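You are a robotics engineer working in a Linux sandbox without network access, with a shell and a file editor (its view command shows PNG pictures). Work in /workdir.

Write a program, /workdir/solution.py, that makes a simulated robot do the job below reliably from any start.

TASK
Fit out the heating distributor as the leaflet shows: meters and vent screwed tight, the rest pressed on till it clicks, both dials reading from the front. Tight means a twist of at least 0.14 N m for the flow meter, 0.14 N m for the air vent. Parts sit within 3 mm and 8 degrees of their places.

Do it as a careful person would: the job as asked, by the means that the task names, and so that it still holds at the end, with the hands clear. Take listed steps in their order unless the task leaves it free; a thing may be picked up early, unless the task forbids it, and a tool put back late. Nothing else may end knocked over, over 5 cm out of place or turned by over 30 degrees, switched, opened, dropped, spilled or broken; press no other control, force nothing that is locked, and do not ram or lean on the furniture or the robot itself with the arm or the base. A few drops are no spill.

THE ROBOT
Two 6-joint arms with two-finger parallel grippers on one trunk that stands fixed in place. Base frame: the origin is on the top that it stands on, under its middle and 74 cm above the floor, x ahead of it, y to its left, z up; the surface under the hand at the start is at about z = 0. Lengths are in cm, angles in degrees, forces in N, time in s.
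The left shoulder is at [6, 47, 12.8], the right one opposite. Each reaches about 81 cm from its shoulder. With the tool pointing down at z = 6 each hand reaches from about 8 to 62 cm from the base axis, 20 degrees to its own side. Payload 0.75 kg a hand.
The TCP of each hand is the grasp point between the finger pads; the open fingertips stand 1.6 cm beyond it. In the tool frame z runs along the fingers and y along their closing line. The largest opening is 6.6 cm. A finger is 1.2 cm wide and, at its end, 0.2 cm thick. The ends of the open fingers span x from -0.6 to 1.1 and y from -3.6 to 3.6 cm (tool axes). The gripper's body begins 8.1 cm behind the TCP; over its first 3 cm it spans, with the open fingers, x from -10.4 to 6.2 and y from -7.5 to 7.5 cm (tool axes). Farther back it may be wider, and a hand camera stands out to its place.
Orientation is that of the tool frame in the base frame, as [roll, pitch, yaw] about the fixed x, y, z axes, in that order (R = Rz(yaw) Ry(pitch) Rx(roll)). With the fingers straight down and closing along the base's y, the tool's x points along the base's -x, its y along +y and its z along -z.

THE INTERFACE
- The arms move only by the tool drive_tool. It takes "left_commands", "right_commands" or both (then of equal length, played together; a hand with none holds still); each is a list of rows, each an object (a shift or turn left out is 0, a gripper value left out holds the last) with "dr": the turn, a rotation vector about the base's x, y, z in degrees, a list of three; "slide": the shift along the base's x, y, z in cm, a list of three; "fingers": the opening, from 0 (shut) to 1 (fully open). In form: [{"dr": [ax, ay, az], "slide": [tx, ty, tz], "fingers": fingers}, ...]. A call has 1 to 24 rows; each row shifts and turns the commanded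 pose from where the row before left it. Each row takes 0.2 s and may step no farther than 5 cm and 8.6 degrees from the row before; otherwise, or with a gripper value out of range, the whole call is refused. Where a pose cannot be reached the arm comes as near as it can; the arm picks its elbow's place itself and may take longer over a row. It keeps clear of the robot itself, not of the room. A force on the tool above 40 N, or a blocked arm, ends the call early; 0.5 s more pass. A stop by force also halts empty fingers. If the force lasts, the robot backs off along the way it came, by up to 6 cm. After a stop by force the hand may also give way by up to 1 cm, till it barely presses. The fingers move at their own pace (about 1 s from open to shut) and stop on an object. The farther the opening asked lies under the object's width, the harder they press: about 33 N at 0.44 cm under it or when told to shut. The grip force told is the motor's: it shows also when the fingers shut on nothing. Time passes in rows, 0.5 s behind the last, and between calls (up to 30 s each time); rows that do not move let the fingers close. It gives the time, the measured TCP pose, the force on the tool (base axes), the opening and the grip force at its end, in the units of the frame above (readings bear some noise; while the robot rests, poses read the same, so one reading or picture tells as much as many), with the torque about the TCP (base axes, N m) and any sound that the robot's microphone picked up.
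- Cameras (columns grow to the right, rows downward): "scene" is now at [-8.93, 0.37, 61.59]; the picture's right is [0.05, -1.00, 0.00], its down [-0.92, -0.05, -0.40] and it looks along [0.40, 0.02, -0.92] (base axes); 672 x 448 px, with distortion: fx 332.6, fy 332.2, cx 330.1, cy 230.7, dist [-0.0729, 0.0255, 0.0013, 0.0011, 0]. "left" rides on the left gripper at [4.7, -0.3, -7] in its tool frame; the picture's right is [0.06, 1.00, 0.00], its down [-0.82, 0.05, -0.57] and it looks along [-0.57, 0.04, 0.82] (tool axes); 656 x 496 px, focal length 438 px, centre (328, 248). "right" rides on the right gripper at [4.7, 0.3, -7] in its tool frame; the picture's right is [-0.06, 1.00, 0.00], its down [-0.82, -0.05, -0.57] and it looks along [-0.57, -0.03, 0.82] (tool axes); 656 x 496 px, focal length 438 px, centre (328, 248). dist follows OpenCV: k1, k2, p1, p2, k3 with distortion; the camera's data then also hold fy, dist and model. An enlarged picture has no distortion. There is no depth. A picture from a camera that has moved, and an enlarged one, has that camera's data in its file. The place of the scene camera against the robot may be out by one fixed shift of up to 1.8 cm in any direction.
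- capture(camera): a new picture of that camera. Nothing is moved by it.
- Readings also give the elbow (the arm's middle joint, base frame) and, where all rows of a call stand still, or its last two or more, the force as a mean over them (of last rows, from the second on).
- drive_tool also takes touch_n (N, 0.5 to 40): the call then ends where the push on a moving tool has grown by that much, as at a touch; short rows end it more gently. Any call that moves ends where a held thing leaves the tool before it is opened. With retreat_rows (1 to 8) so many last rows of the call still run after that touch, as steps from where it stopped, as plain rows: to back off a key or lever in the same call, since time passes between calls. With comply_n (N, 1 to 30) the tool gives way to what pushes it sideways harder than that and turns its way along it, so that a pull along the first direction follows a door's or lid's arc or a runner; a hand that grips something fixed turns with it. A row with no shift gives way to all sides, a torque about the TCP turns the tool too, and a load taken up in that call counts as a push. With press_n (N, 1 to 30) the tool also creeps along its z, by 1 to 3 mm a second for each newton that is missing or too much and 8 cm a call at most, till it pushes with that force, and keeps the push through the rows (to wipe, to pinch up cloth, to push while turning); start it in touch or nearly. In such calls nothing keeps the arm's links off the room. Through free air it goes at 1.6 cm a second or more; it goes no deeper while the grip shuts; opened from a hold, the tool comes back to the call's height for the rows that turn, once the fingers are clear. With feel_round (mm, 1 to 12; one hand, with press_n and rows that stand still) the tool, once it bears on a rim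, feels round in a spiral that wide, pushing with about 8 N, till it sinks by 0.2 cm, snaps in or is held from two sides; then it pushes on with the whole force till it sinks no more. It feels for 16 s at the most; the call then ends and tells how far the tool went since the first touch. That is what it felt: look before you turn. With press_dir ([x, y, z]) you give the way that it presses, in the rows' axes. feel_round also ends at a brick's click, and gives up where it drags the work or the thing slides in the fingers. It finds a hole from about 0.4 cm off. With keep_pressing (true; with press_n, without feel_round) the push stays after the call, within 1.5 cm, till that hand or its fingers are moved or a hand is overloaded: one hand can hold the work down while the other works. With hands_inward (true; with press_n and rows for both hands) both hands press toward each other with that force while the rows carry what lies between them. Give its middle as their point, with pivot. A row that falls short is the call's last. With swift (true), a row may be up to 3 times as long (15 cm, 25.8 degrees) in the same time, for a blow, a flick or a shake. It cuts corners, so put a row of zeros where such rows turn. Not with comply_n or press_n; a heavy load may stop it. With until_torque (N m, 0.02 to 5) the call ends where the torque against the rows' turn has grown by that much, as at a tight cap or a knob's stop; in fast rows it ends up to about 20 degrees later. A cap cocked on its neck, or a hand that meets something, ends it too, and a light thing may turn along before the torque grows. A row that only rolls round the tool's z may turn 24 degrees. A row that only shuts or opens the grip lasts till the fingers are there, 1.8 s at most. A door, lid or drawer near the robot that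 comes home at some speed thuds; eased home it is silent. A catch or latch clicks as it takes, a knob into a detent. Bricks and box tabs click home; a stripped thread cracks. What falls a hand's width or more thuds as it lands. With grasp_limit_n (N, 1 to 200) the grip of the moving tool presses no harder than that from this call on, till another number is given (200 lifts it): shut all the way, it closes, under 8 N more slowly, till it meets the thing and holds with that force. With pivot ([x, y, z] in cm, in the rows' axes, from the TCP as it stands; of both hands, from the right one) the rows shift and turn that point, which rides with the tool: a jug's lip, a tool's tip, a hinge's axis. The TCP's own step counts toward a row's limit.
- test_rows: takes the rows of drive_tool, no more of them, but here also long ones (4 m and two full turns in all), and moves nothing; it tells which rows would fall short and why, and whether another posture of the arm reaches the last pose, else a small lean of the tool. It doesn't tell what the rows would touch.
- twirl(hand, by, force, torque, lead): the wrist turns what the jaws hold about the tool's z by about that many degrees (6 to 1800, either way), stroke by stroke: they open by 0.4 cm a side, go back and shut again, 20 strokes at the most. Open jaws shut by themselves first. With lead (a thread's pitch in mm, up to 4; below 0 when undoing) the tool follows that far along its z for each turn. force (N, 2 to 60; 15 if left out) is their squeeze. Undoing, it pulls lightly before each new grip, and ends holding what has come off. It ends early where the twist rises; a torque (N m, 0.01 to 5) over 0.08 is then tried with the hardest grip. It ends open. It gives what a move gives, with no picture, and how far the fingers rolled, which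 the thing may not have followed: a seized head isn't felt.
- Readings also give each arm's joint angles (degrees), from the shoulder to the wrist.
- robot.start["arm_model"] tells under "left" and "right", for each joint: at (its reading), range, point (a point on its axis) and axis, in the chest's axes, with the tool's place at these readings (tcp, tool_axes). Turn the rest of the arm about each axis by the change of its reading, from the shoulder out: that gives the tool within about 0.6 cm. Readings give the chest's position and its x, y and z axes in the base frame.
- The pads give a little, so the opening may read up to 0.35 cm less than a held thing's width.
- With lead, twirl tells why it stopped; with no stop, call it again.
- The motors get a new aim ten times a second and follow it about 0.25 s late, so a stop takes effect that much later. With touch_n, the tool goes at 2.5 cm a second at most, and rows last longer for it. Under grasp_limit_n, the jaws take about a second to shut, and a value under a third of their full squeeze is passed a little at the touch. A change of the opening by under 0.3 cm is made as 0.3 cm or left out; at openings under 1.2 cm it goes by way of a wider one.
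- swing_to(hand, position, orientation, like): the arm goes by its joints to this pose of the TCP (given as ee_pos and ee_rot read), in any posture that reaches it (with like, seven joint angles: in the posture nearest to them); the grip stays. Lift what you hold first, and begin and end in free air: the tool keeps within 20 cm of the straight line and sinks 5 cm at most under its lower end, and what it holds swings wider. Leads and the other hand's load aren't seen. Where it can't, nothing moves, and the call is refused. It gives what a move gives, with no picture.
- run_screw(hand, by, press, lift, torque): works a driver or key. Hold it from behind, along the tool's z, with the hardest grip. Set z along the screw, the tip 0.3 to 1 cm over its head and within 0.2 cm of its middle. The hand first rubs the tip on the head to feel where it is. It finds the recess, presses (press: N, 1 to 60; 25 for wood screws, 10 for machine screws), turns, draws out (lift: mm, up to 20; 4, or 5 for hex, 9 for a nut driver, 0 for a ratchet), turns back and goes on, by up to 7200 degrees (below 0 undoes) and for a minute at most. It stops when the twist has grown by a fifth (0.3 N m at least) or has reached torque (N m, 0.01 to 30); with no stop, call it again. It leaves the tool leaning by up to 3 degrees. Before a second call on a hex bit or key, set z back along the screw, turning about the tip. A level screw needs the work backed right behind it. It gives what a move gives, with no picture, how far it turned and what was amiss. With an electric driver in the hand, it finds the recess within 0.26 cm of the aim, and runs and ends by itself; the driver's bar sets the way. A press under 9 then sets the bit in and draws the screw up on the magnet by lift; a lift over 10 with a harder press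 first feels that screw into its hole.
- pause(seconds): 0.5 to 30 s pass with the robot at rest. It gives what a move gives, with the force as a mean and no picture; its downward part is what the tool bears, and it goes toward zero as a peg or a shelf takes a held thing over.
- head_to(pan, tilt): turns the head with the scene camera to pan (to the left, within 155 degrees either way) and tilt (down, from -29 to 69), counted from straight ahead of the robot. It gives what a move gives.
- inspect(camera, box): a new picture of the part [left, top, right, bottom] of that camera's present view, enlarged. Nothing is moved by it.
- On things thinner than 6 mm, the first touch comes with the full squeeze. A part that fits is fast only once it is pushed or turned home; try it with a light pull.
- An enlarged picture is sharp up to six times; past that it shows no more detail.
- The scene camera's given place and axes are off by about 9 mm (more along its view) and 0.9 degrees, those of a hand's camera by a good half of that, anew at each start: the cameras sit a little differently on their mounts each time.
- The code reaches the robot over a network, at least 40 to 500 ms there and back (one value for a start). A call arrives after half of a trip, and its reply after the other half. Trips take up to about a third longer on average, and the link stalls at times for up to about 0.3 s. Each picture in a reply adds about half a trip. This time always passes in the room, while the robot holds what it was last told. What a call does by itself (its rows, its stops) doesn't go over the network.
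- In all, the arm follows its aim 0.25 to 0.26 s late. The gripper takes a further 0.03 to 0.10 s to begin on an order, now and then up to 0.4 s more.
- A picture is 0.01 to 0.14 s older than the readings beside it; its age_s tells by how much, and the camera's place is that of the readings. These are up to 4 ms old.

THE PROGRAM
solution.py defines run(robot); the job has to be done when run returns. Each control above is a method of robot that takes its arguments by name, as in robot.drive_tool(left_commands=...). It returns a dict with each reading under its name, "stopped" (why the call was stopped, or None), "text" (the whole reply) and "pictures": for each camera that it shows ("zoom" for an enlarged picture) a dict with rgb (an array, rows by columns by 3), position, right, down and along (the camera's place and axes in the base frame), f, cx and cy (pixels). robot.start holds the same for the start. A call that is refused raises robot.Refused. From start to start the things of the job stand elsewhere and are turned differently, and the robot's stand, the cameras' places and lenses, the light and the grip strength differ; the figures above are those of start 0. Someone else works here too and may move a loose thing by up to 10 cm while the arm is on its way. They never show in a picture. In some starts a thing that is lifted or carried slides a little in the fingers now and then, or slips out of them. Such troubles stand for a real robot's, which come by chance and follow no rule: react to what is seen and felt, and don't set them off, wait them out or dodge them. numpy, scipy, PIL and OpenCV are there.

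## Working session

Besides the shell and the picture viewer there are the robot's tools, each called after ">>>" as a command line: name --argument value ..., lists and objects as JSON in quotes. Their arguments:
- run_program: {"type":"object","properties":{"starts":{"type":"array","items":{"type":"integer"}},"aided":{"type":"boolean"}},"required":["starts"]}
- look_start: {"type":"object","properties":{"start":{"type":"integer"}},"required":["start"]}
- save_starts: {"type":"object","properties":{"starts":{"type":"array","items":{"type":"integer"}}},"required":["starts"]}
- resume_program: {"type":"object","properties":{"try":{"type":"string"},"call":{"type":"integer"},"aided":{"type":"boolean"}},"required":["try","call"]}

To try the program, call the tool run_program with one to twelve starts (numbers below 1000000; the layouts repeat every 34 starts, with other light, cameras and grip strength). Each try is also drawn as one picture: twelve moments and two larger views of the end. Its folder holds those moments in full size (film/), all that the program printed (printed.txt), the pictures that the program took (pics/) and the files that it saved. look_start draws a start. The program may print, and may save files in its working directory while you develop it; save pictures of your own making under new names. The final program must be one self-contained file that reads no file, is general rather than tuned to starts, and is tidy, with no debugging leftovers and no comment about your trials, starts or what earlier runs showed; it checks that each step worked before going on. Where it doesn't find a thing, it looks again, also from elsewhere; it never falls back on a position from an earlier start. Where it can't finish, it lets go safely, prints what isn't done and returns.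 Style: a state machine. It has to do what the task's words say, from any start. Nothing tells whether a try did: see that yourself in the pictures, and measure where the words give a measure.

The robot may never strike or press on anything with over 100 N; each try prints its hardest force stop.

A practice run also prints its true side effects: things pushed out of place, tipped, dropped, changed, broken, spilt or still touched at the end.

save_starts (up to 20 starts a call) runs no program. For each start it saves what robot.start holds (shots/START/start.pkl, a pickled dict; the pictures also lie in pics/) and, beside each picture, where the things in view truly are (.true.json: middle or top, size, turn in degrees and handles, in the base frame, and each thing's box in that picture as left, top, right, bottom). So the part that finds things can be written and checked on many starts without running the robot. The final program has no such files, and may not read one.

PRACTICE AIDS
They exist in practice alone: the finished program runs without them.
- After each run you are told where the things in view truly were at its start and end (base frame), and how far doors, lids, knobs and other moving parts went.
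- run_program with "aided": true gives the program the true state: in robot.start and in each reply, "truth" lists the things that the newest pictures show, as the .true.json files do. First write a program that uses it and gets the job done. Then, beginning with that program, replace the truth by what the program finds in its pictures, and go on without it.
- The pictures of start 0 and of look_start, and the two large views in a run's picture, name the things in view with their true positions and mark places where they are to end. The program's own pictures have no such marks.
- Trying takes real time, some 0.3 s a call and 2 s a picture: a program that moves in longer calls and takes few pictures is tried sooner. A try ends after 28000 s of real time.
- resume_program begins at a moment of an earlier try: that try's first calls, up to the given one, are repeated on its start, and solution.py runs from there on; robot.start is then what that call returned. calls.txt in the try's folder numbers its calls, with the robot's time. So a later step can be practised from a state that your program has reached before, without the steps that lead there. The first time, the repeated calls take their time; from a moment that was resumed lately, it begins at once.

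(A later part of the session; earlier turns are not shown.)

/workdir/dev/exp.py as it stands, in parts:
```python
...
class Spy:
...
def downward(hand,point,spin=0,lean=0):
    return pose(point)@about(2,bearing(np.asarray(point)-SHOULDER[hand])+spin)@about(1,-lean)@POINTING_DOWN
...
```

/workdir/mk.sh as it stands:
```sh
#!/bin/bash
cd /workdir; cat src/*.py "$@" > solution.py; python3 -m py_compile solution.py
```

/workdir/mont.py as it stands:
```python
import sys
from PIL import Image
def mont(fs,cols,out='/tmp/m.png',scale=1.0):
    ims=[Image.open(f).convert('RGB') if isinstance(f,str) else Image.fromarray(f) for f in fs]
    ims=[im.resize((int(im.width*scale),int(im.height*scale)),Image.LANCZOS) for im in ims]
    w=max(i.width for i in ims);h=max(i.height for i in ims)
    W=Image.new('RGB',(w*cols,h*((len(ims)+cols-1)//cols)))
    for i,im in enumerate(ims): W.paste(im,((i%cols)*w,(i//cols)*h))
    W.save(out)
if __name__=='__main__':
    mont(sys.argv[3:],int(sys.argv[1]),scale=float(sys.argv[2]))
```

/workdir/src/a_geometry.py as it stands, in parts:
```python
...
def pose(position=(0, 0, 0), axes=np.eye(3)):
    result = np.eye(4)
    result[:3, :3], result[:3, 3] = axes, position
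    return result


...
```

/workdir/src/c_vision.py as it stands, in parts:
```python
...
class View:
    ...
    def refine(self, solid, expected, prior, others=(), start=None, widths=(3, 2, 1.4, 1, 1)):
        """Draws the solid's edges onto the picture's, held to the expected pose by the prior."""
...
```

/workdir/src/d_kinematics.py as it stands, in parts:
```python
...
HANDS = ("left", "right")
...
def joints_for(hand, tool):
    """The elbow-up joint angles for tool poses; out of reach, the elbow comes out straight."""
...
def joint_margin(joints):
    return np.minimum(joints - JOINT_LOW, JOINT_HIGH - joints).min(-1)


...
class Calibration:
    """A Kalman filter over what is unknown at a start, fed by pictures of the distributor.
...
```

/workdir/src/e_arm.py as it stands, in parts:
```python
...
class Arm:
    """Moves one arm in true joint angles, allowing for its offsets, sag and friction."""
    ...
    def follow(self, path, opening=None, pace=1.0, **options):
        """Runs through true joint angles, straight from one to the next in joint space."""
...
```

```bash
cd /workdir && tail -n +8 runs/013_start0/log.txt | cut -c1-260
```

```text
find flow meter 0.7 292 [-0.01 -0.05  0.03 -0.01 -0.19  0.  ]
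err [-0.02 -0.04 -0.03  0.02 -0.19 -0.12]
shut t 20.1 p [40.95 38.03  4.98] z [-0.07  0.05] F [4.9, -1.3, 10.9] T [-0.03, 0.44, 0.03] w 2.25 33.1
find flow meter 0.65 290 [ 0.03  0.07  0.01 -0.05 -0.44 -0.  ]
D 0.8 hold change [ 0.01 -0.01  0.    0.16  0.08  0.  ]
err [ 0.03 -0.04 -0.03  0.1   0.06 -0.09]
rel [-0.08 -0.02  0.55  0.07  0.08]
turn -50 t 32.2 p [33.59 12.84 11.9 ] z [ 0.13 -0.51] F [-1.4, 1.3, -5.8] T [-0.11, -0.17, 0.02] w 2.25 32.6
       [-0.07 -0.15  4.04] ([33.8, 13.1, 11.7], -177.0, 0, [8.3, 15.1]) None
turn -100 t 34.4 p [33.52 12.91 11.88] z [-0.08 -0.28] F [0.1, -0.6, -1.5] T [-0.24, -0.01, 0.05] w 2.25 33.1
       [-0.15 -0.09  4.02] ([33.8, 13.1, 11.6], 132.0, 0, [8.2, 15.0]) None
turn -150 t 36.6 p [33.54 13.01 11.85] z [-0.19  0.16] F [-2.2, 3.7, -2.5] T [-0.37, -0.15, 0.07] w 2.25 33.2
       [-0.13  0.01  3.99] ([33.8, 13.1, 11.6], 82.0, 0, [8.2, 15.0]) None
   SEEN 0.68 [ 0.02 -0.    0.49] [ 0.33 -0.05] D [ 29.98   5.97 -90.76]
regrip t 51.9 p [33.66 12.94 11.87] z [0.14 0.01] F [7.0, -7.5, -0.4] T [0.22, 0.25, 0.0] w 2.27 12.4
turn 100 t 54.5 p [33.62 12.95 11.85] z [0.18 0.01] F [0.6, 0.8, 0.9] T [-0.22, -0.02, 0.07] w 2.27 13.3
       [-0.05 -0.05  3.99] ([33.8, 13.1, 11.6], 33.0, 0, [8.2, 15.0]) None
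turn 50 t 56.7 p [33.6  12.98 11.83] z [0.13 0.01] F [2.9, -2.5, 2.3] T [-0.26, -0.06, 0.08] w 2.27 12.9
       [-0.07 -0.02  3.97] ([33.8, 13.1, 11.6], -17.0, 0, [8.2, 15.0]) None
turn 0 t 58.9 p [33.62 13.02 11.79] z [0.02 0.09] F [4.4, -3.9, 4.7] T [0.31, 0.24, 0.05] w 2.3 13.4
       [-0.05  0.02  3.93] ([33.8, 13.1, 11.5], -67.0, 0, [8.1, 14.9]) None
turn -50 t 61.1 p [33.65 13.03 11.78] z [0.06 0.04] F [-5.8, 7.2, 0.1] T [-0.13, -0.3, 0.02] w 2.3 12.5
       [-0.02  0.03  3.92] ([33.8, 13.1, 11.5], -117.0, 0, [8.1, 14.9]) None
turn -100 t 63.3 p [33.7  13.   11.75] z [0.06 0.23] F [3.9, -3.8, 0.7] T [0.16, 0.27, 0.03] w 2.3 13.1
       [0.03 0.   3.89] ([33.8, 13.1, 11.5], -167.0, 0, [8.1, 14.9]) None
turn -150 t 65.5 p [33.7  12.97 11.73] z [ 0.06 -0.12] F [-1.5, 2.2, -0.3] T [0.06, -0.16, 0.03] w 2.3 13.1
       [ 0.03 -0.03  3.87] ([33.8, 13.1, 11.5], 143.0, 0, [8.1, 14.9]) None
   SEEN 0.68 [ 0.01 -0.02  0.37] [0.31 0.04] D [ 29.98   5.97 -90.81]
regrip t 79.4 p [33.64 12.97 11.77] z [0.12 0.03] F [-7.1, 9.8, -2.7] T [-0.36, -0.07, -0.04] w 2.3 13.7
turn 100 t 81.6 p [33.63 12.98 11.74] z [0.16 0.03] F [3.7, -3.4, 3.3] T [0.19, 0.25, 0.08] w 2.3 12.9
       [-0.04 -0.02  3.88] ([33.8, 13.1, 11.5], 94.0, 0, [8.1, 14.9]) None
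turn 50 t 83.8 p [33.63 12.98 11.72] z [ 0.11 -0.07] F [2.9, -3.5, 4.0] T [0.19, 0.23, 0.07] w 2.3 13.2
       [-0.04 -0.01  3.86] ([33.8, 13.1, 11.4], 44.0, 0, [8.0, 14.8]) None
turn 0 t 86.0 p [33.64 13.   11.72] z [ 0.12 -0.03] F [2.8, -3.4, 1.5] T [0.17, 0.26, 0.08] w 2.3 12.8
       [-0.03  0.01  3.86] ([33.8, 13.1, 11.4], -5.0, 0, [8.0, 14.8]) None
turn -50 t 88.2 p [33.66 13.01 11.69] z [ 0.01 -0.15] F [2.2, -2.7, 0.6] T [0.19, 0.22, 0.05] w 2.3 12.6
       [-0.01  0.01  3.83] ([33.8, 13.1, 11.4], -56.0, 0, [8.0, 14.8]) None
turn -100 t 90.4 p [33.67 13.   11.67] z [-0.09  0.07] F [3.2, -3.6, 1.1] T [0.24, 0.22, 0.14] w 2.3 13.2
       [0.   0.   3.81] ([33.8, 13.1, 11.4], -105.0, 0, [8.0, 14.8]) None
turn -150 t 92.6 p [33.66 13.   11.63] z [ 0.07 -0.  ] F [2.9, -2.9, 0.2] T [0.24, 0.28, 0.09] w 2.3 12.9
       [-0.01  0.01  3.77] ([33.8, 13.1, 11.4], -156.0, 0, [8.0, 14.8]) None
   SEEN 0.68 [ 0.02 -0.02  0.22] [0.08 0.13] D [ 29.98   5.97 -90.82]
regrip t 108.7 p [33.64 13.01 11.6 ] z [-0.03  0.22] F [3.5, -4.7, -0.1] T [0.17, 0.13, 0.0] w 2.3 13.1
turn 100 t 110.9 p [33.67 13.   11.58] z [0.01 0.03] F [2.7, -2.4, -0.1] T [0.2, 0.26, 0.06] w 2.3 12.8
       [-0.    0.    3.72] ([33.8, 13.1, 11.3], 155.0, 0, [7.9, 14.7]) None
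turn 50 t 113.1 p [33.68 12.97 11.55] z [ 0.2  -0.16] F [3.2, -4.1, 1.3] T [0.3, 0.29, 0.09] w 2.3 12.3
       [ 0.01 -0.02  3.69] ([33.8, 13.1, 11.3], 105.0, 0, [7.9, 14.7]) None
turn 0 t 115.3 p [33.67 12.94 11.53] z [ 0.16 -0.25] F [5.4, -6.9, 3.4] T [0.28, 0.25, 0.05] w 2.3 12.4
       [-0.   -0.05  3.67] ([33.8, 13.1, 11.3], 54.0, 0, [7.9, 14.7]) None
turn -50 t 117.6 p [33.64 12.93 11.52] z [-0.01 -0.13] F [3.9, -4.3, 0.5] T [0.08, 0.1, 0.08] w 2.3 12.9
       [-0.03 -0.07  3.66] ([33.8, 13.1, 11.3], 4.0, 0, [7.9, 14.7]) None
turn -100 t 119.8 p [33.61 13.   11.51] z [-0.08 -0.15] F [4.8, -5.6, 1.4] T [0.17, 0.17, 0.09] w 2.3 12.5
       [-0.06  0.    3.65] ([33.8, 13.1, 11.3], -46.0, 0, [7.9, 14.7]) None
turn -150 t 122.0 p [33.61 13.02 11.49] z [-0.16  0.3 ] F [2.1, -2.1, -0.7] T [0.0, 0.0, 0.08] w 2.3 13.0
       [-0.06  0.02  3.63] ([33.8, 13.1, 11.2], -96.0, 0, [7.8, 14.6]) None
   SEEN 0.68 [ 0.02 -0.02  0.12] [0.24 0.13] D [ 29.98   5.96 -90.82]
regrip t 138.0 p [33.66 12.98 11.46] z [0.   0.02] F [5.0, -7.2, -3.4] T [0.02, -0.04, 0.01] w 2.3 12.4
turn 100 t 141.4 p [33.67 13.01 11.44] z [0.05 0.12] F [3.1, -3.3, 2.1] T [0.18, 0.22, 0.25] w 2.3 12.8
       [0.   0.01 3.58] ([33.8, 13.1, 11.2], -119.0, 0, [7.8, 14.6]) None
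turn 50 t 143.6 p [33.59 13.01 11.37] z [ 0.09 -0.16] F [3.3, -4.5, 1.2] T [0.23, 0.23, 0.25] w 2.3 13.1
       [-0.08  0.01  3.51] ([33.8, 13.1, 11.2], -122.0, 0, [7.8, 14.6]) None
turn 0 t 145.8 p [33.68 12.97 11.34] z [ 0.22 -0.31] F [5.0, -7.4, 2.8] T [0.25, 0.11, 0.23] w 2.3 12.6
       [ 0.01 -0.03  3.48] ([33.8, 13.1, 11.2], -123.0, 0, [7.8, 14.6]) None
turn -50 t 148.2 p [33.66 12.99 11.32] z [-0.05 -0.33] F [3.6, -5.7, 1.8] T [0.06, 0.15, 0.26] w 2.3 13.7
       [-0.01 -0.01  3.46] ([33.8, 13.1, 11.2], -125.0, 0, [7.8, 14.6]) None
turn -100 t 150.4 p [33.68 13.01 11.32] z [-0.13 -0.29] F [4.4, -6.2, 1.3] T [0.19, 0.25, 0.25] w 2.3 13.2
       [0.01 0.01 3.46] ([33.8, 13.1, 11.2], -127.0, 0, [7.8, 14.6]) None
turn -150 t 152.6 p [33.67 12.99 11.44] z [-0.02 -0.18] F [-3.9, 4.1, 0.2] T [-0.28, -0.07, 0.22] w 2.3 12.7
       [ 0.   -0.01  3.58] ([33.8, 13.1, 11.2], -127.0, 0, [7.8, 14.6]) None
   SEEN 0.69 [ 0.03 -0.01  0.11] [0.23 0.  ] D [ 29.98   5.96 -90.83]
regrip t 168.2 p [33.66 13.01 11.49] z [-0.    0.02] F [7.8, -10.6, -0.2] T [0.21, 0.15, 0.02] w 2.3 13.1
turn 100 t 171.7 p [33.63 12.95 11.4 ] z [ 0.2  -0.01] F [2.7, -5.1, 2.7] T [0.17, 0.07, 0.16] w 2.3 13.3
       [-0.03 -0.05  3.54] ([33.8, 13.1, 11.2], -127.0, 0, [7.8, 14.6]) None
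turn 50 t 174.8 p [33.6  12.98 11.38] z [0.08 0.05] F [2.4, -3.0, 2.2] T [0.25, 0.25, 0.2] w 2.3 12.1
       [-0.06 -0.02  3.52] ([33.8, 13.1, 11.2], -128.0, 0, [7.8, 14.6]) None
turn 0 t 178.0 p [33.77 12.88 11.34] z [ 0.33 -0.6 ] F [1.3, -3.9, 0.7] T [-0.29, -0.06, 0.24] w 2.3 12.4
       [ 0.1  -0.12  3.48] ([33.8, 13.1, 11.2], -128.0, 0, [7.8, 14.6]) None
turn -50 t 180.2 p [33.65 12.82 11.31] z [-0.02 -0.63] F [4.6, -8.1, 2.8] T [0.23, 0.09, 0.23] w 2.3 15.4
       [-0.02 -0.18  3.45] ([33.8, 13.1, 11.2], -128.0, 0, [7.8, 14.6]) None
turn -100 t 182.4 p [33.72 13.05 11.32] z [-0.17 -0.43] F [-1.4, 1.5, 0.2] T [0.33, 0.11, 0.2] w 2.3 15.7
       [0.05 0.05 3.46] ([33.8, 13.1, 11.2], -128.0, 0, [7.8, 14.6]) None
turn -150 t 186.3 p [34.33 12.82 11.35] z [ 0.91 -0.8 ] F [7.7, -6.6, -1.5] T [0.01, -0.05, 0.37] w 2.05 16.0
       [ 0.66 -0.18  3.49] ([33.7, 13.2, 11.2], -127.0, 0, [7.8, 14.6]) None
   SEEN 0.68 [0.   0.01 0.08] [-0.03  0.11] D [ 29.98   5.95 -90.79]
regrip t 203.2 p [33.57 13.15 11.48] z [-0.18  0.4 ] F [-1.2, 0.8, 2.6] T [0.34, 0.22, 0.02] w 2.3 12.6
  #114 drive_tool {} stopped in row 4 (left hand): the held thing left the tool; the commanded pose is now the measured one {}
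find flow meter 0.73 292 [-0.13 -0.06  0.03  0.11 -0.11  0.  ]
find flow meter 0.69 293 [ 0.02 -0.01  0.02  0.02 -0.22  0.  ]
err [-0.02 -0.13 -0.   -0.12 -0.08 -0.  ]
shut t 220.7 p [40.93 32.47  5.11] z [-0.04  0.22] F [5.6, -2.1, 0.0] T [-0.08, 0.11, -0.01] w 2.25 32.9
find flow meter 0.69 283 [ 0.04  0.08  0.04 -0.3  -0.03 -0.  ]
D 0.59 hold change [ 0.01  0.01 -0.   -0.04  0.05 -0.  ]
err [-0.06  0.05 -0.04  0.18  0.17 -0.15]
rel [-0.14  0.13  0.58  0.14 -0.08]
turn -50 t 234.9 p [33.37  7.6  12.01] z [-0.41  0.14] F [1.6, -5.5, 5.0] T [-0.01, -0.26, 0.1] w 2.25 33.1
       [-0.16 -0.01  4.15] ([33.6, 7.8, 11.7], -174.0, 0, [8.2, 15.1]) None
turn -100 t 237.1 p [33.28  7.68 12.  ] z [-0.77  0.19] F [-5.9, 6.5, -3.6] T [-0.3, -0.15, 0.08] w 2.25 33.4
       [-0.25  0.07  4.14] ([33.6, 7.8, 11.6], 137.0, 0, [8.2, 15.0]) None
turn -150 t 239.3 p [33.3  7.8 12. ] z [-0.88  0.7 ] F [-12.8, 17.0, -9.0] T [-0.07, -0.38, 0.05] w 2.25 33.7
       [-0.23  0.19  4.14] ([33.6, 7.8, 11.6], 86.0, 0, [8.2, 15.0]) None
   SEEN 0.69 [0.01 0.03 0.56] [0.35 0.09] D [ 29.85   6.16 -91.03]
regrip t 254.1 p [33.41  7.56 11.78] z [-0.16  0.26] F [10.6, -16.6, 0.7] T [0.24, 0.26, 0.02] w 2.25 33.9
turn 100 t 256.7 p [33.21  7.6  11.77] z [-0.19  0.55] F [-1.0, -0.4, 3.0] T [-0.12, -0.12, 0.1] w 2.25 32.8
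       [-0.32 -0.01  3.91] ([33.6, 7.8, 11.6], 125.0, 0, [8.2, 15.0]) None
turn 50 t 258.9 p [33.14  7.81 11.73] z [-0.28  0.81] F [-6.6, 8.0, 0.1] T [-0.3, -0.23, 0.06] w 2.25 33.1
       [-0.38  0.2   3.87] ([33.6, 7.8, 11.6], 75.0, 0, [8.2, 15.0]) None
turn 0 t 261.2 p [33.26  8.   11.7 ] z [-0.57  0.81] F [-4.7, 3.9, 2.6] T [0.55, 0.16, 0.09] w 2.25 32.4
       [-0.26  0.39  3.84] ([33.6, 7.8, 11.6], 25.0, 0, [8.2, 15.0]) None
turn -50 t 263.4 p [33.46  8.02 11.67] z [-0.49  0.54] F [-2.3, 0.9, 1.1] T [0.53, -0.12, 0.03] w 2.25 32.8
       [-0.06  0.41  3.81] ([33.6, 7.8, 11.6], -25.0, 0, [8.2, 15.0]) None
turn -100 t 265.6 p [33.64  7.89 11.65] z [-0.26  0.3 ] F [1.2, -0.3, -0.4] T [0.5, 0.11, 0.03] w 2.25 33.0
       [0.11 0.28 3.79] ([33.6, 7.8, 11.5], -75.0, 0, [8.1, 14.9]) None
turn -150 t 267.9 p [33.64  7.69 11.64] z [-0.21  0.17] F [-5.1, 7.0, -4.8] T [0.22, -0.23, 0.05] w 2.25 32.6
       [0.11 0.08 3.78] ([33.6, 7.8, 11.5], -125.0, 0, [8.1, 14.9]) None
   SEEN 0.69 [0.03 0.02 0.45] [0.1  0.19] D [ 29.84   6.19 -91.06]
regrip t 284.7 p [33.41  7.61 11.69] z [-0.16  0.34] F [6.1, -10.6, -0.1] T [0.27, 0.16, -0.02] w 2.25 32.6
turn 100 t 287.3 p [33.26  7.67 11.65] z [-0.18  0.67] F [3.2, -7.5, 8.1] T [0.28, 0.1, 0.11] w 2.25 33.7
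       [-0.27  0.07  3.79] ([33.6, 7.8, 11.5], -165.0, 0, [8.1, 14.9]) None
turn 50 t 289.6 p [33.22  7.8  11.62] z [-0.47  0.8 ] F [-1.8, 1.5, 4.1] T [0.16, 0.1, 0.1] w 2.25 32.6
       [-0.31  0.19  3.76] ([33.6, 7.8, 11.5], 144.0, 0, [8.1, 14.9]) None
turn 0 t 291.8 p [33.32  7.95 11.62] z [-0.56  0.79] F [-0.9, 1.1, 5.5] T [0.57, 0.18, 0.07] w 2.25 33.1
       [-0.21  0.34  3.76] ([33.6, 7.8, 11.5], 94.0, 0, [8.1, 14.9]) None
turn -50 t 294.0 p [33.46  7.97 11.59] z [-0.44  0.72] F [-1.2, 1.4, 1.3] T [0.51, -0.14, 0.0] w 2.25 32.4
       [-0.07  0.36  3.73] ([33.6, 7.7, 11.4], 44.0, 0, [8.0, 14.8]) None
turn -100 t 296.6 p [33.58  7.87 11.57] z [-0.39  0.55] F [-4.8, 8.1, -0.1] T [0.4, 0.06, 0.06] w 2.25 33.0
       [0.05 0.26 3.71] ([33.6, 7.7, 11.4], -6.0, 0, [8.0, 14.8]) None
turn -150 t 298.8 p [33.56  7.71 11.56] z [-0.22  0.38] F [-7.2, 10.4, -2.8] T [-0.08, -0.11, 0.06] w 2.25 32.5
       [0.03 0.1  3.7 ] ([33.6, 7.7, 11.4], -56.0, 0, [8.0, 14.8]) None
   SEEN 0.7 [0.03 0.02 0.33] [0.16 0.15] D [ 29.82   6.2  -91.11]
regrip t 311.2 p [33.43  7.58 11.71] z [0.05 0.34] F [-2.4, 3.2, -0.1] T [-0.16, -0.02, -0.02] w 2.25 33.2
turn 100 t 313.4 p [33.27  7.63 11.7 ] z [-0.1  0.3] F [-7.0, 8.5, 0.3] T [-0.35, -0.5, 0.05] w 2.25 32.5
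       [-0.26  0.02  3.84] ([33.6, 7.7, 11.4], -86.0, 0, [8.0, 14.8]) None
turn 50 t 315.6 p [33.18  7.79 11.67] z [-0.38  0.69] F [-5.5, 6.2, 3.8] T [-0.27, -0.15, 0.09] w 2.25 32.9
       [-0.35  0.18  3.81] ([33.6, 7.7, 11.4], -136.0, 0, [8.0, 14.8]) None
turn 0 t 317.8 p [33.31  7.97 11.64] z [-0.43  0.75] F [-2.4, 3.5, 7.0] T [0.56, 0.31, 0.1] w 2.25 33.0
       [-0.22  0.36  3.78] ([33.6, 7.7, 11.3], 175.0, 0, [7.9, 14.7]) None
turn -50 t 320.2 p [33.48  7.98 11.59] z [-0.35  0.58] F [-7.6, 11.1, -0.8] T [0.51, 0.01, 0.06] w 2.25 33.3
       [-0.05  0.37  3.73] ([33.6, 7.7, 11.3], 125.0, 0, [7.9, 14.7]) None
turn -100 t 322.8 p [33.62  7.88 11.59] z [-0.21  0.4 ] F [-0.7, 3.5, -0.6] T [0.43, 0.15, 0.08] w 2.25 33.0
       [0.09 0.27 3.73] ([33.6, 7.7, 11.3], 76.0, 0, [7.9, 14.7]) None
turn -150 t 325.0 p [33.59  7.7  11.57] z [-0.17  0.23] F [-3.2, 5.6, 0.7] T [0.27, 0.12, 0.06] w 2.25 33.4
       [0.06 0.09 3.71] ([33.6, 7.7, 11.3], 26.0, 0, [7.9, 14.7]) None
   SEEN 0.73 [0.03 0.03 0.21] [0.08 0.03] D [ 29.82   6.21 -91.12]
regrip t 340.6 p [33.43  7.58 11.62] z [-0.13  0.12] F [-11.0, 14.3, -1.7] T [-0.33, -0.24, 0.0] w 2.25 32.6
turn 100 t 342.8 p [33.27  7.61 11.59] z [-0.18  0.5 ] F [-1.9, -0.2, 3.2] T [-0.41, -0.21, 0.13] w 2.25 32.8
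       [-0.26 -0.    3.73] ([33.6, 7.7, 11.3], 4.0, 0, [7.9, 14.7]) None
turn 50 t 345.0 p [33.21  7.8  11.57] z [-0.47  0.68] F [-7.6, 8.8, 0.5] T [-0.3, -0.22, 0.07] w 2.25 32.7
       [-0.32  0.19  3.71] ([33.6, 7.7, 11.3], -46.0, 0, [7.9, 14.7]) None
turn 0 t 347.2 p [33.3   7.95 11.53] z [-0.49  0.83] F [3.1, -4.1, 11.6] T [0.65, 0.32, 0.09] w 2.25 32.9
       [-0.22  0.34  3.67] ([33.7, 7.7, 11.2], -95.0, 0, [7.8, 14.6]) None
  #197 drive_tool {'until_torque': 0.22} stopped in row 8 (left hand): the torque grew by the amount asked; the commanded pose is now the measured one {}
turn -50 t 350.1 p [33.44  7.74 11.52] z [-0.5   0.17] F [-8.5, 12.3, -2.5] T [-0.52, -0.47, -0.32] w 2.23 32.9
       [-0.09  0.13  3.66] ([33.7, 7.7, 11.2], -124.0, 0, [7.8, 14.6]) stopped in row 8 (left hand): the torque grew by the amount asked; the commanded pose is now the measured one
   SEEN 0.67 [-0.03  0.06  0.11] [0.05 0.49] D [ 29.84   6.19 -91.1 ]
find lock collar 0.79 329 [-0.3   0.02 -0.07 -0.13 -0.2   0.  ]
find lock collar 0.8 327 [-0.02  0.    0.09 -0.23 -0.29 -0.  ]
err [-0.06 -0.04 -0.02  0.11  0.1  -0.21]
shut t 365.6 p [34.08 28.69  3.09] z [ 0.3  -0.35] F [9.2, -6.6, 0.6] T [0.24, 0.22, -0.05] w 3.17 32.9
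find lock collar 0.76 326 [-0.01 -0.01  0.03 -0.27 -0.03 -0.  ]
D 0.62 hold change [ 0.01  0.   -0.   -0.    0.56  0.  ]
err [-0.02 -0.02 -0.01  0.    0.01 -0.06]
down t 373.5 p [33.73 12.93 13.02] z [ 0.36 -0.39] F [2.0, -2.0, 8.0] T [0.29, 0.18, 0.03] w 3.17 32.5
   rel 1.9000000000000001 [ 0.04 -0.08  2.1  -0.13  0.29]
down t 374.3 p [33.71 12.95 12.81] z [ 0.43 -0.47] F [4.2, -8.1, 15.0] T [0.34, 0.43, 0.01] w 3.17 33.4
   rel 1.5 [ 0.02 -0.06  1.89 -0.19  0.37]
down t 375.1 p [33.6  13.04 12.07] z [ 0.17 -0.16] F [-0.3, -1.9, 7.5] T [0.31, 0.22, 0.01] w 3.15 33.3
   rel 1.0999999999999999 [-0.1   0.04  1.14  0.06  0.06]
down t 375.9 p [33.59 13.   11.83] z [ 0.11 -0.08] F [-0.4, 0.9, 11.8] T [0.4, 0.24, -0.03] w 3.15 33.0
   rel 0.6999999999999997 [-0.11  0.01  0.91  0.13 -0.02]
down t 376.7 p [33.57 13.03 11.68] z [ 0.18 -0.16] F [-2.8, 1.2, 15.4] T [0.42, 0.31, 0.02] w 3.15 32.7
   rel 0.2999999999999996 [-0.13  0.03  0.76  0.06  0.06]
   push 3 [ 0.21 -0.1  -0.36  0.95 -0.57  0.72]
push t 377.5 p [33.55 13.03 11.14] z [ 0.31 -0.31] F [-3.3, 2.1, 16.4] T [0.36, 0.19, -0.01] w 3.15 32.5
   rel [-0.15  0.02  0.22 -0.08  0.21] ([33.7, 13.2, 9.9], -106.0, 7, [9.0, 10.8])
   push 6 [ 0.1  -0.03 -0.69  1.28 -0.15  0.76]
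push t 378.3 p [33.57 13.03 11.05] z [ 0.24 -0.23] F [-0.5, 1.1, 18.7] T [0.34, 0.19, -0.03] w 3.15 32.7
   rel [-0.13  0.03  0.13 -0.01  0.13] ([33.7, 13.2, 9.8], -105.0, 6, [8.9, 10.7])
   push 10 [-0.04  0.08 -1.13  1.73  0.39  0.8 ]
push t 379.1 p [33.57 13.03 11.02] z [ 0.17 -0.29] F [0.3, 0.4, 19.4] T [0.25, 0.16, -0.04] w 3.15 33.2
   rel [-0.13  0.02  0.1   0.07  0.19] ([33.6, 13.2, 9.8], -105.0, 6, [8.9, 10.7])
   push 14 [-0.18  0.2  -1.57  2.22  0.89  0.82]
  #228 drive_tool {} heard: snap {'heard': 'snap'}
push t 379.9 p [33.57 13.   10.9 ] z [ 0.1  -0.36] F [2.0, -3.6, 21.9] T [0.21, 0.02, 0.03] w 3.15 33.1
   rel [-0.13 -0.01 -0.02  0.14  0.26] ([33.7, 13.2, 9.7], -105.0, 3, [8.9, 10.5])
   push 18 [-0.32  0.32 -2.    2.7   1.39  0.85]
push t 380.6 p [33.57 13.02 10.84] z [ 0.02 -0.42] F [2.3, -0.8, 27.8] T [0.31, 0.04, -0.01] w 3.15 32.8
   rel [-0.13  0.01 -0.08  0.21  0.32] ([33.7, 13.2, 9.7], -105.0, 1, [9.0, 10.4])
   push 24 [-0.53  0.51 -2.64  3.43  2.14  0.88]
push t 381.5 p [33.56 13.03 10.82] z [-0.05 -0.49] F [2.9, -0.7, 30.3] T [0.25, 0.16, -0.03] w 3.15 32.9
   rel [-0.15  0.02 -0.1   0.29  0.39] ([33.7, 13.2, 9.7], -105.0, 0, [9.0, 10.3])
   SEEN 0.59 [-0.17  0.04 -0.03] [0.81 0.29] D [ 29.8    6.17 -91.09]
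   push 0 [ 0.48 -0.35  1.09 -0.63 -1.98  0.71]
   SEEN 0.59 [-0.06  0.02 -0.06] [0.03 0.63] D [ 29.77   6.16 -91.09]
find adaptor ring 0.77 370 [-0.25  0.09 -0.11 -0.21  0.12 -0.  ]
find adaptor ring 0.14 368 [-0.36  0.5  -0.07 -0.06  0.01 -0.  ]
err [ 0.03  0.04 -0.01  0.08 -0.02 -0.02]
shut t 396.9 p [21.28 29.84  2.77] z [-0.02 -0.09] F [0.4, 0.4, 3.0] T [0.19, 0.25, 0.03] w 0.0 25.9
find adaptor ring 0.14 155 [ 0.04 -0.08 -0.01  1.65  1.29 -0.  ]
D 0.61 hold change [ 0.   -0.    0.   -0.46 -0.3   0.02]
err [-0.   -0.06 -0.02 -0.23 -0.01 -0.18]
down t 406.0 p [26.35 13.34 11.36] z [ 0.76 -1.8 ] F [2.4, -3.4, 21.2] T [0.49, 0.25, 0.02] w 0.0 25.9
   rel 0.8999999999999999 [ 0.03  0.05  1.51 -0.21  0.12]
down t 406.8 p [26.37 13.3  11.35] z [ 1.   -2.36] F [1.1, 0.3, 28.0] T [0.62, 0.27, -0.06] w 0.0 25.9
   rel 0.4999999999999999 [ 0.06 -0.    1.51 -0.44  0.68]
  #258 drive_tool {} stops so far: 1, the hardest at 44 N|stopped in row 1 (left hand): the force on the tool passed its limit at 44 N (the readings are from after the stop); the commanded pose is now the measured one {'stops so far': '1, the hardest at 44 N'}
down t 407.9 p [26.59 13.23 11.39] z [ 1.62 -3.14] F [2.3, -2.8, 1.0] T [0.06, -0.05, 0.05] w 0.0 0.0
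   rel 0.09999999999999987 [ 0.3  -0.1   1.55 -1.07  1.47]
   push 3 [ 0.23 -0.07 -0.34  0.92 -0.62  0.64]
  #259 drive_tool {} stops so far: 1, the hardest at 44 N {'stops so far': '1, the hardest at 44 N'}
push t 408.7 p [26.53 13.22 11.37] z [ 1.63 -3.14] F [0.4, 4.1, 31.5] T [0.3, 0.38, -0.03] w 0.0 0.1
   rel [ 0.24 -0.11  1.53 -1.07  1.46] ([22.5, 38.2, 1.8], -21.0, 0, [1.2, 2.3])
   push 6 [ 0.13  0.05 -0.63  1.35 -0.29  0.66]
  #260 drive_tool {} stops so far: 1, the hardest at 44 N {'stops so far': '1, the hardest at 44 N'}
push t 409.5 p [26.53 13.22 11.36] z [ 1.63 -3.14] F [1.4, 1.4, 33.7] T [0.27, 0.29, -0.01] w 0.0 0.0
   rel [ 0.24 -0.11  1.52 -1.07  1.46] ([22.5, 38.2, 1.8], -21.0, 0, [1.2, 2.3])
   push 10 [-0.    0.22 -1.    1.93  0.15  0.69]
  #261 drive_tool {} stops so far: 2, the hardest at 44 N|stopped in row 1 (left hand): the force on the tool passed its limit at 40 N (the readings are from after the stop); the commanded pose is now the measured one {'stops so far': '2, the hardest at 44 N'}
push t 410.5 p [26.55 13.23 11.37] z [ 1.71 -3.08] F [0.0, 1.6, 1.5] T [-0.04, 0.08, 0.06] w 0.0 0.1
   rel [ 0.26 -0.09  1.53 -1.15  1.41] ([22.5, 38.2, 1.8], -21.0, 0, [1.2, 2.3])
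   push 14 [-0.14  0.39 -1.37  2.5   0.59  0.72]
  #262 drive_tool {} stops so far: 3, the hardest at 44 N|stopped in row 1 (left hand): the force on the tool passed its limit at 43 N (the readings are from after the stop); the commanded pose is now the measured one {'stops so far': '3, the hardest at 44 N'}
push t 411.6 p [26.55 13.23 11.37] z [ 1.68 -3.22] F [0.5, 0.3, 1.9] T [-0.09, 0.1, 0.01] w 0.0 0.1
   rel [ 0.26 -0.1   1.53 -1.12  1.54] ([22.5, 38.2, 1.8], -21.0, 0, [1.2, 2.3])
   push 18 [-0.27  0.57 -1.74  3.09  1.01  0.75]
  #263 drive_tool {} stops so far: 4, the hardest at 44 N|stopped in row 2 (left hand): the force on the tool passed its limit at 40 N (the readings are from after the stop); the commanded pose is now the measured one {'stops so far': '4, the hardest at 44 N'}
push t 412.9 p [26.55 13.23 11.38] z [ 1.68 -3.22] F [-0.7, 1.6, 0.9] T [0.0, 0.09, 0.05] w 0.0 0.1
   rel [ 0.26 -0.1   1.54 -1.12  1.54] ([22.5, 38.2, 1.8], -21.0, 0, [1.2, 2.3])
   push 24 [-0.46  0.83 -2.28  3.93  1.59  0.77]
  #264 drive_tool {} stops so far: 5, the hardest at 44 N|stopped in row 2 (left hand): the force on the tool passed its limit at 44 N (the readings are from after the stop); the commanded pose is now the measured one {'stops so far': '5, the hardest at 44 N'}
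push t 414.1 p [26.55 13.23 11.37] z [ 1.6  -3.28] F [-0.5, -0.6, 2.6] T [-0.04, 0.08, 0.02] w 0.0 0.0
   rel [ 0.26 -0.1   1.53 -1.04  1.6 ] ([22.5, 38.2, 1.8], -21.0, 0, [1.2, 2.3])
   SEEN 0.31 [-0.22  0.    0.9 ] [-5.22  1.21] D [ 29.76   6.12 -91.1 ]
   push 0 [ 0.49 -0.42  0.9  -0.82 -1.72  0.63]
  #266 drive_tool {} stops so far: 5, the hardest at 44 N {'stops so far': '5, the hardest at 44 N'}
  #267 drive_tool {} stops so far: 5, the hardest at 44 N {'stops so far': '5, the hardest at 44 N'}
  #268 drive_tool {} stops so far: 5, the hardest at 44 N {'stops so far': '5, the hardest at 44 N'}
   SEEN 0.42 [-0.22  0.21 -0.49] [-1.26 -2.03] D [ 29.76   6.13 -91.11]
  #270 drive_tool {} stops so far: 5, the hardest at 44 N {'stops so far': '5, the hardest at 44 N'}
```

```bash
cd /workdir
python3 mont.py 4 0.68 $(for i in 1 2 3 4 5 6 7 8 9 10 11 12 13 14 15 16; do echo shots/$i/pics/000_scene.png; done)
```

```text
(no output)
```

View /tmp/m.png

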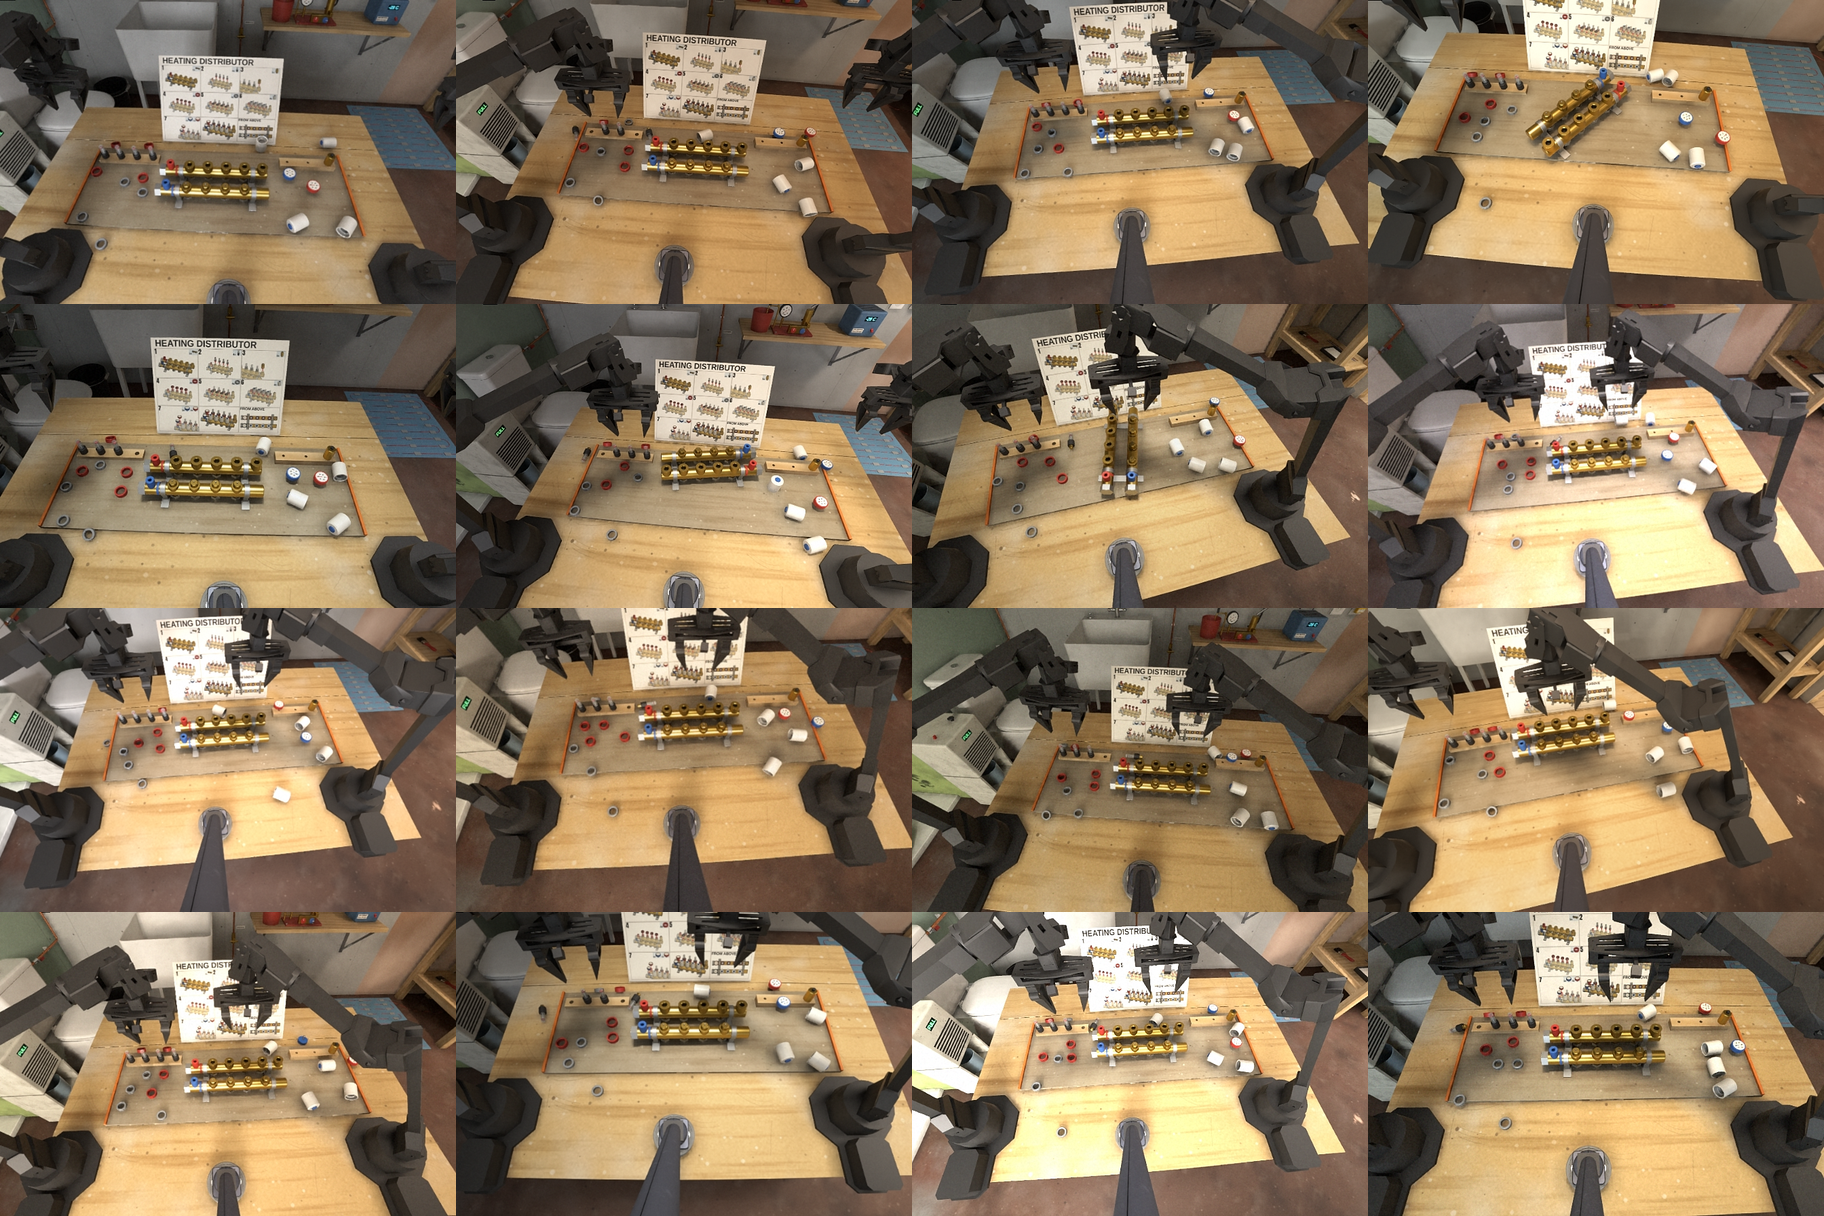

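```bash
cd /workdir
cat > dev/x3.py <<'E'
def aim(h,target,dist,spin=0,lean=0):
    g=downward(h,target,spin,lean); ray=np.array([-0.3,0,0.954]); return g@pose(-(np.array([4.7,0,-7])+ray*dist))
def run(robot):
    robot=Spy(robot); cal=Calibration(robot.start); arms={h:Arm(robot,h,cal) for h in HANDS}; out={'scene':[],'hand':[],'truth':robot.start['truth']}
    for h in HANDS:
        a=arms[h]; s=1 if h=='left' else -1; a.follow([joints_for(h,downward(h,[26,47*s,26]))])
    robot.head_to(pan=0,tilt=56); r=robot.capture(camera='scene'); out['plain']=r['pictures']['scene']; out['truth']=r['truth']
    for top in (70,219):
        for left in (0,224,448):
            r=robot.inspect(camera='scene',box=[left,top,left+224,top+149]); out['scene'].append(r['pictures']['zoom'])
    c=np.array([t for t in out['truth'] if t['name']=='heating distributor'][0]['centre'])
    for h in HANDS:
        a=arms[h]; s=1 if h=='left' else -1
        for tg,dist,spin,lean in (([c[0],c[1]+5*s,8],25,0,10),([c[0],c[1]+7*s,8],20,45,0),([c[0]-2,c[1]+3*s,8],20,-40,20),([44,c[1]+8*s,1],36,0,0),([44,32*s,1],32,0,0),([27,30*s,1],32,0,0),([25,34*s,1],20,0,0)):
            q=joints_for(h,aim(h,np.array(tg,float),dist,spin,lean))
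            while joint_margin(q)<8: lean+=5; q=joints_for(h,aim(h,np.array(tg,float),dist,spin,lean))
            a.follow([q]); r=robot.capture(camera=h); out['hand'].append(dict(r['pictures'][h],hand=h,read=a.read,w=a.opening,truth=r['truth']))
        a.follow([joints_for(h,downward(h,[26,47*s,26]))])
    pickle.dump(out,open('data.pkl','wb'))
E
./mk.sh dev/exp.py dev/x3.py; python3 - <<'E'
import pickle,sys
sys.path.insert(0,'/workdir')
from mont import mont
d=pickle.load(open('/workdir/runs/010_start0/data.pkl','rb')); mont([p['rgb'] for p in d[1:3]],2,scale=1.3)
E
```

```text
(no output)
```

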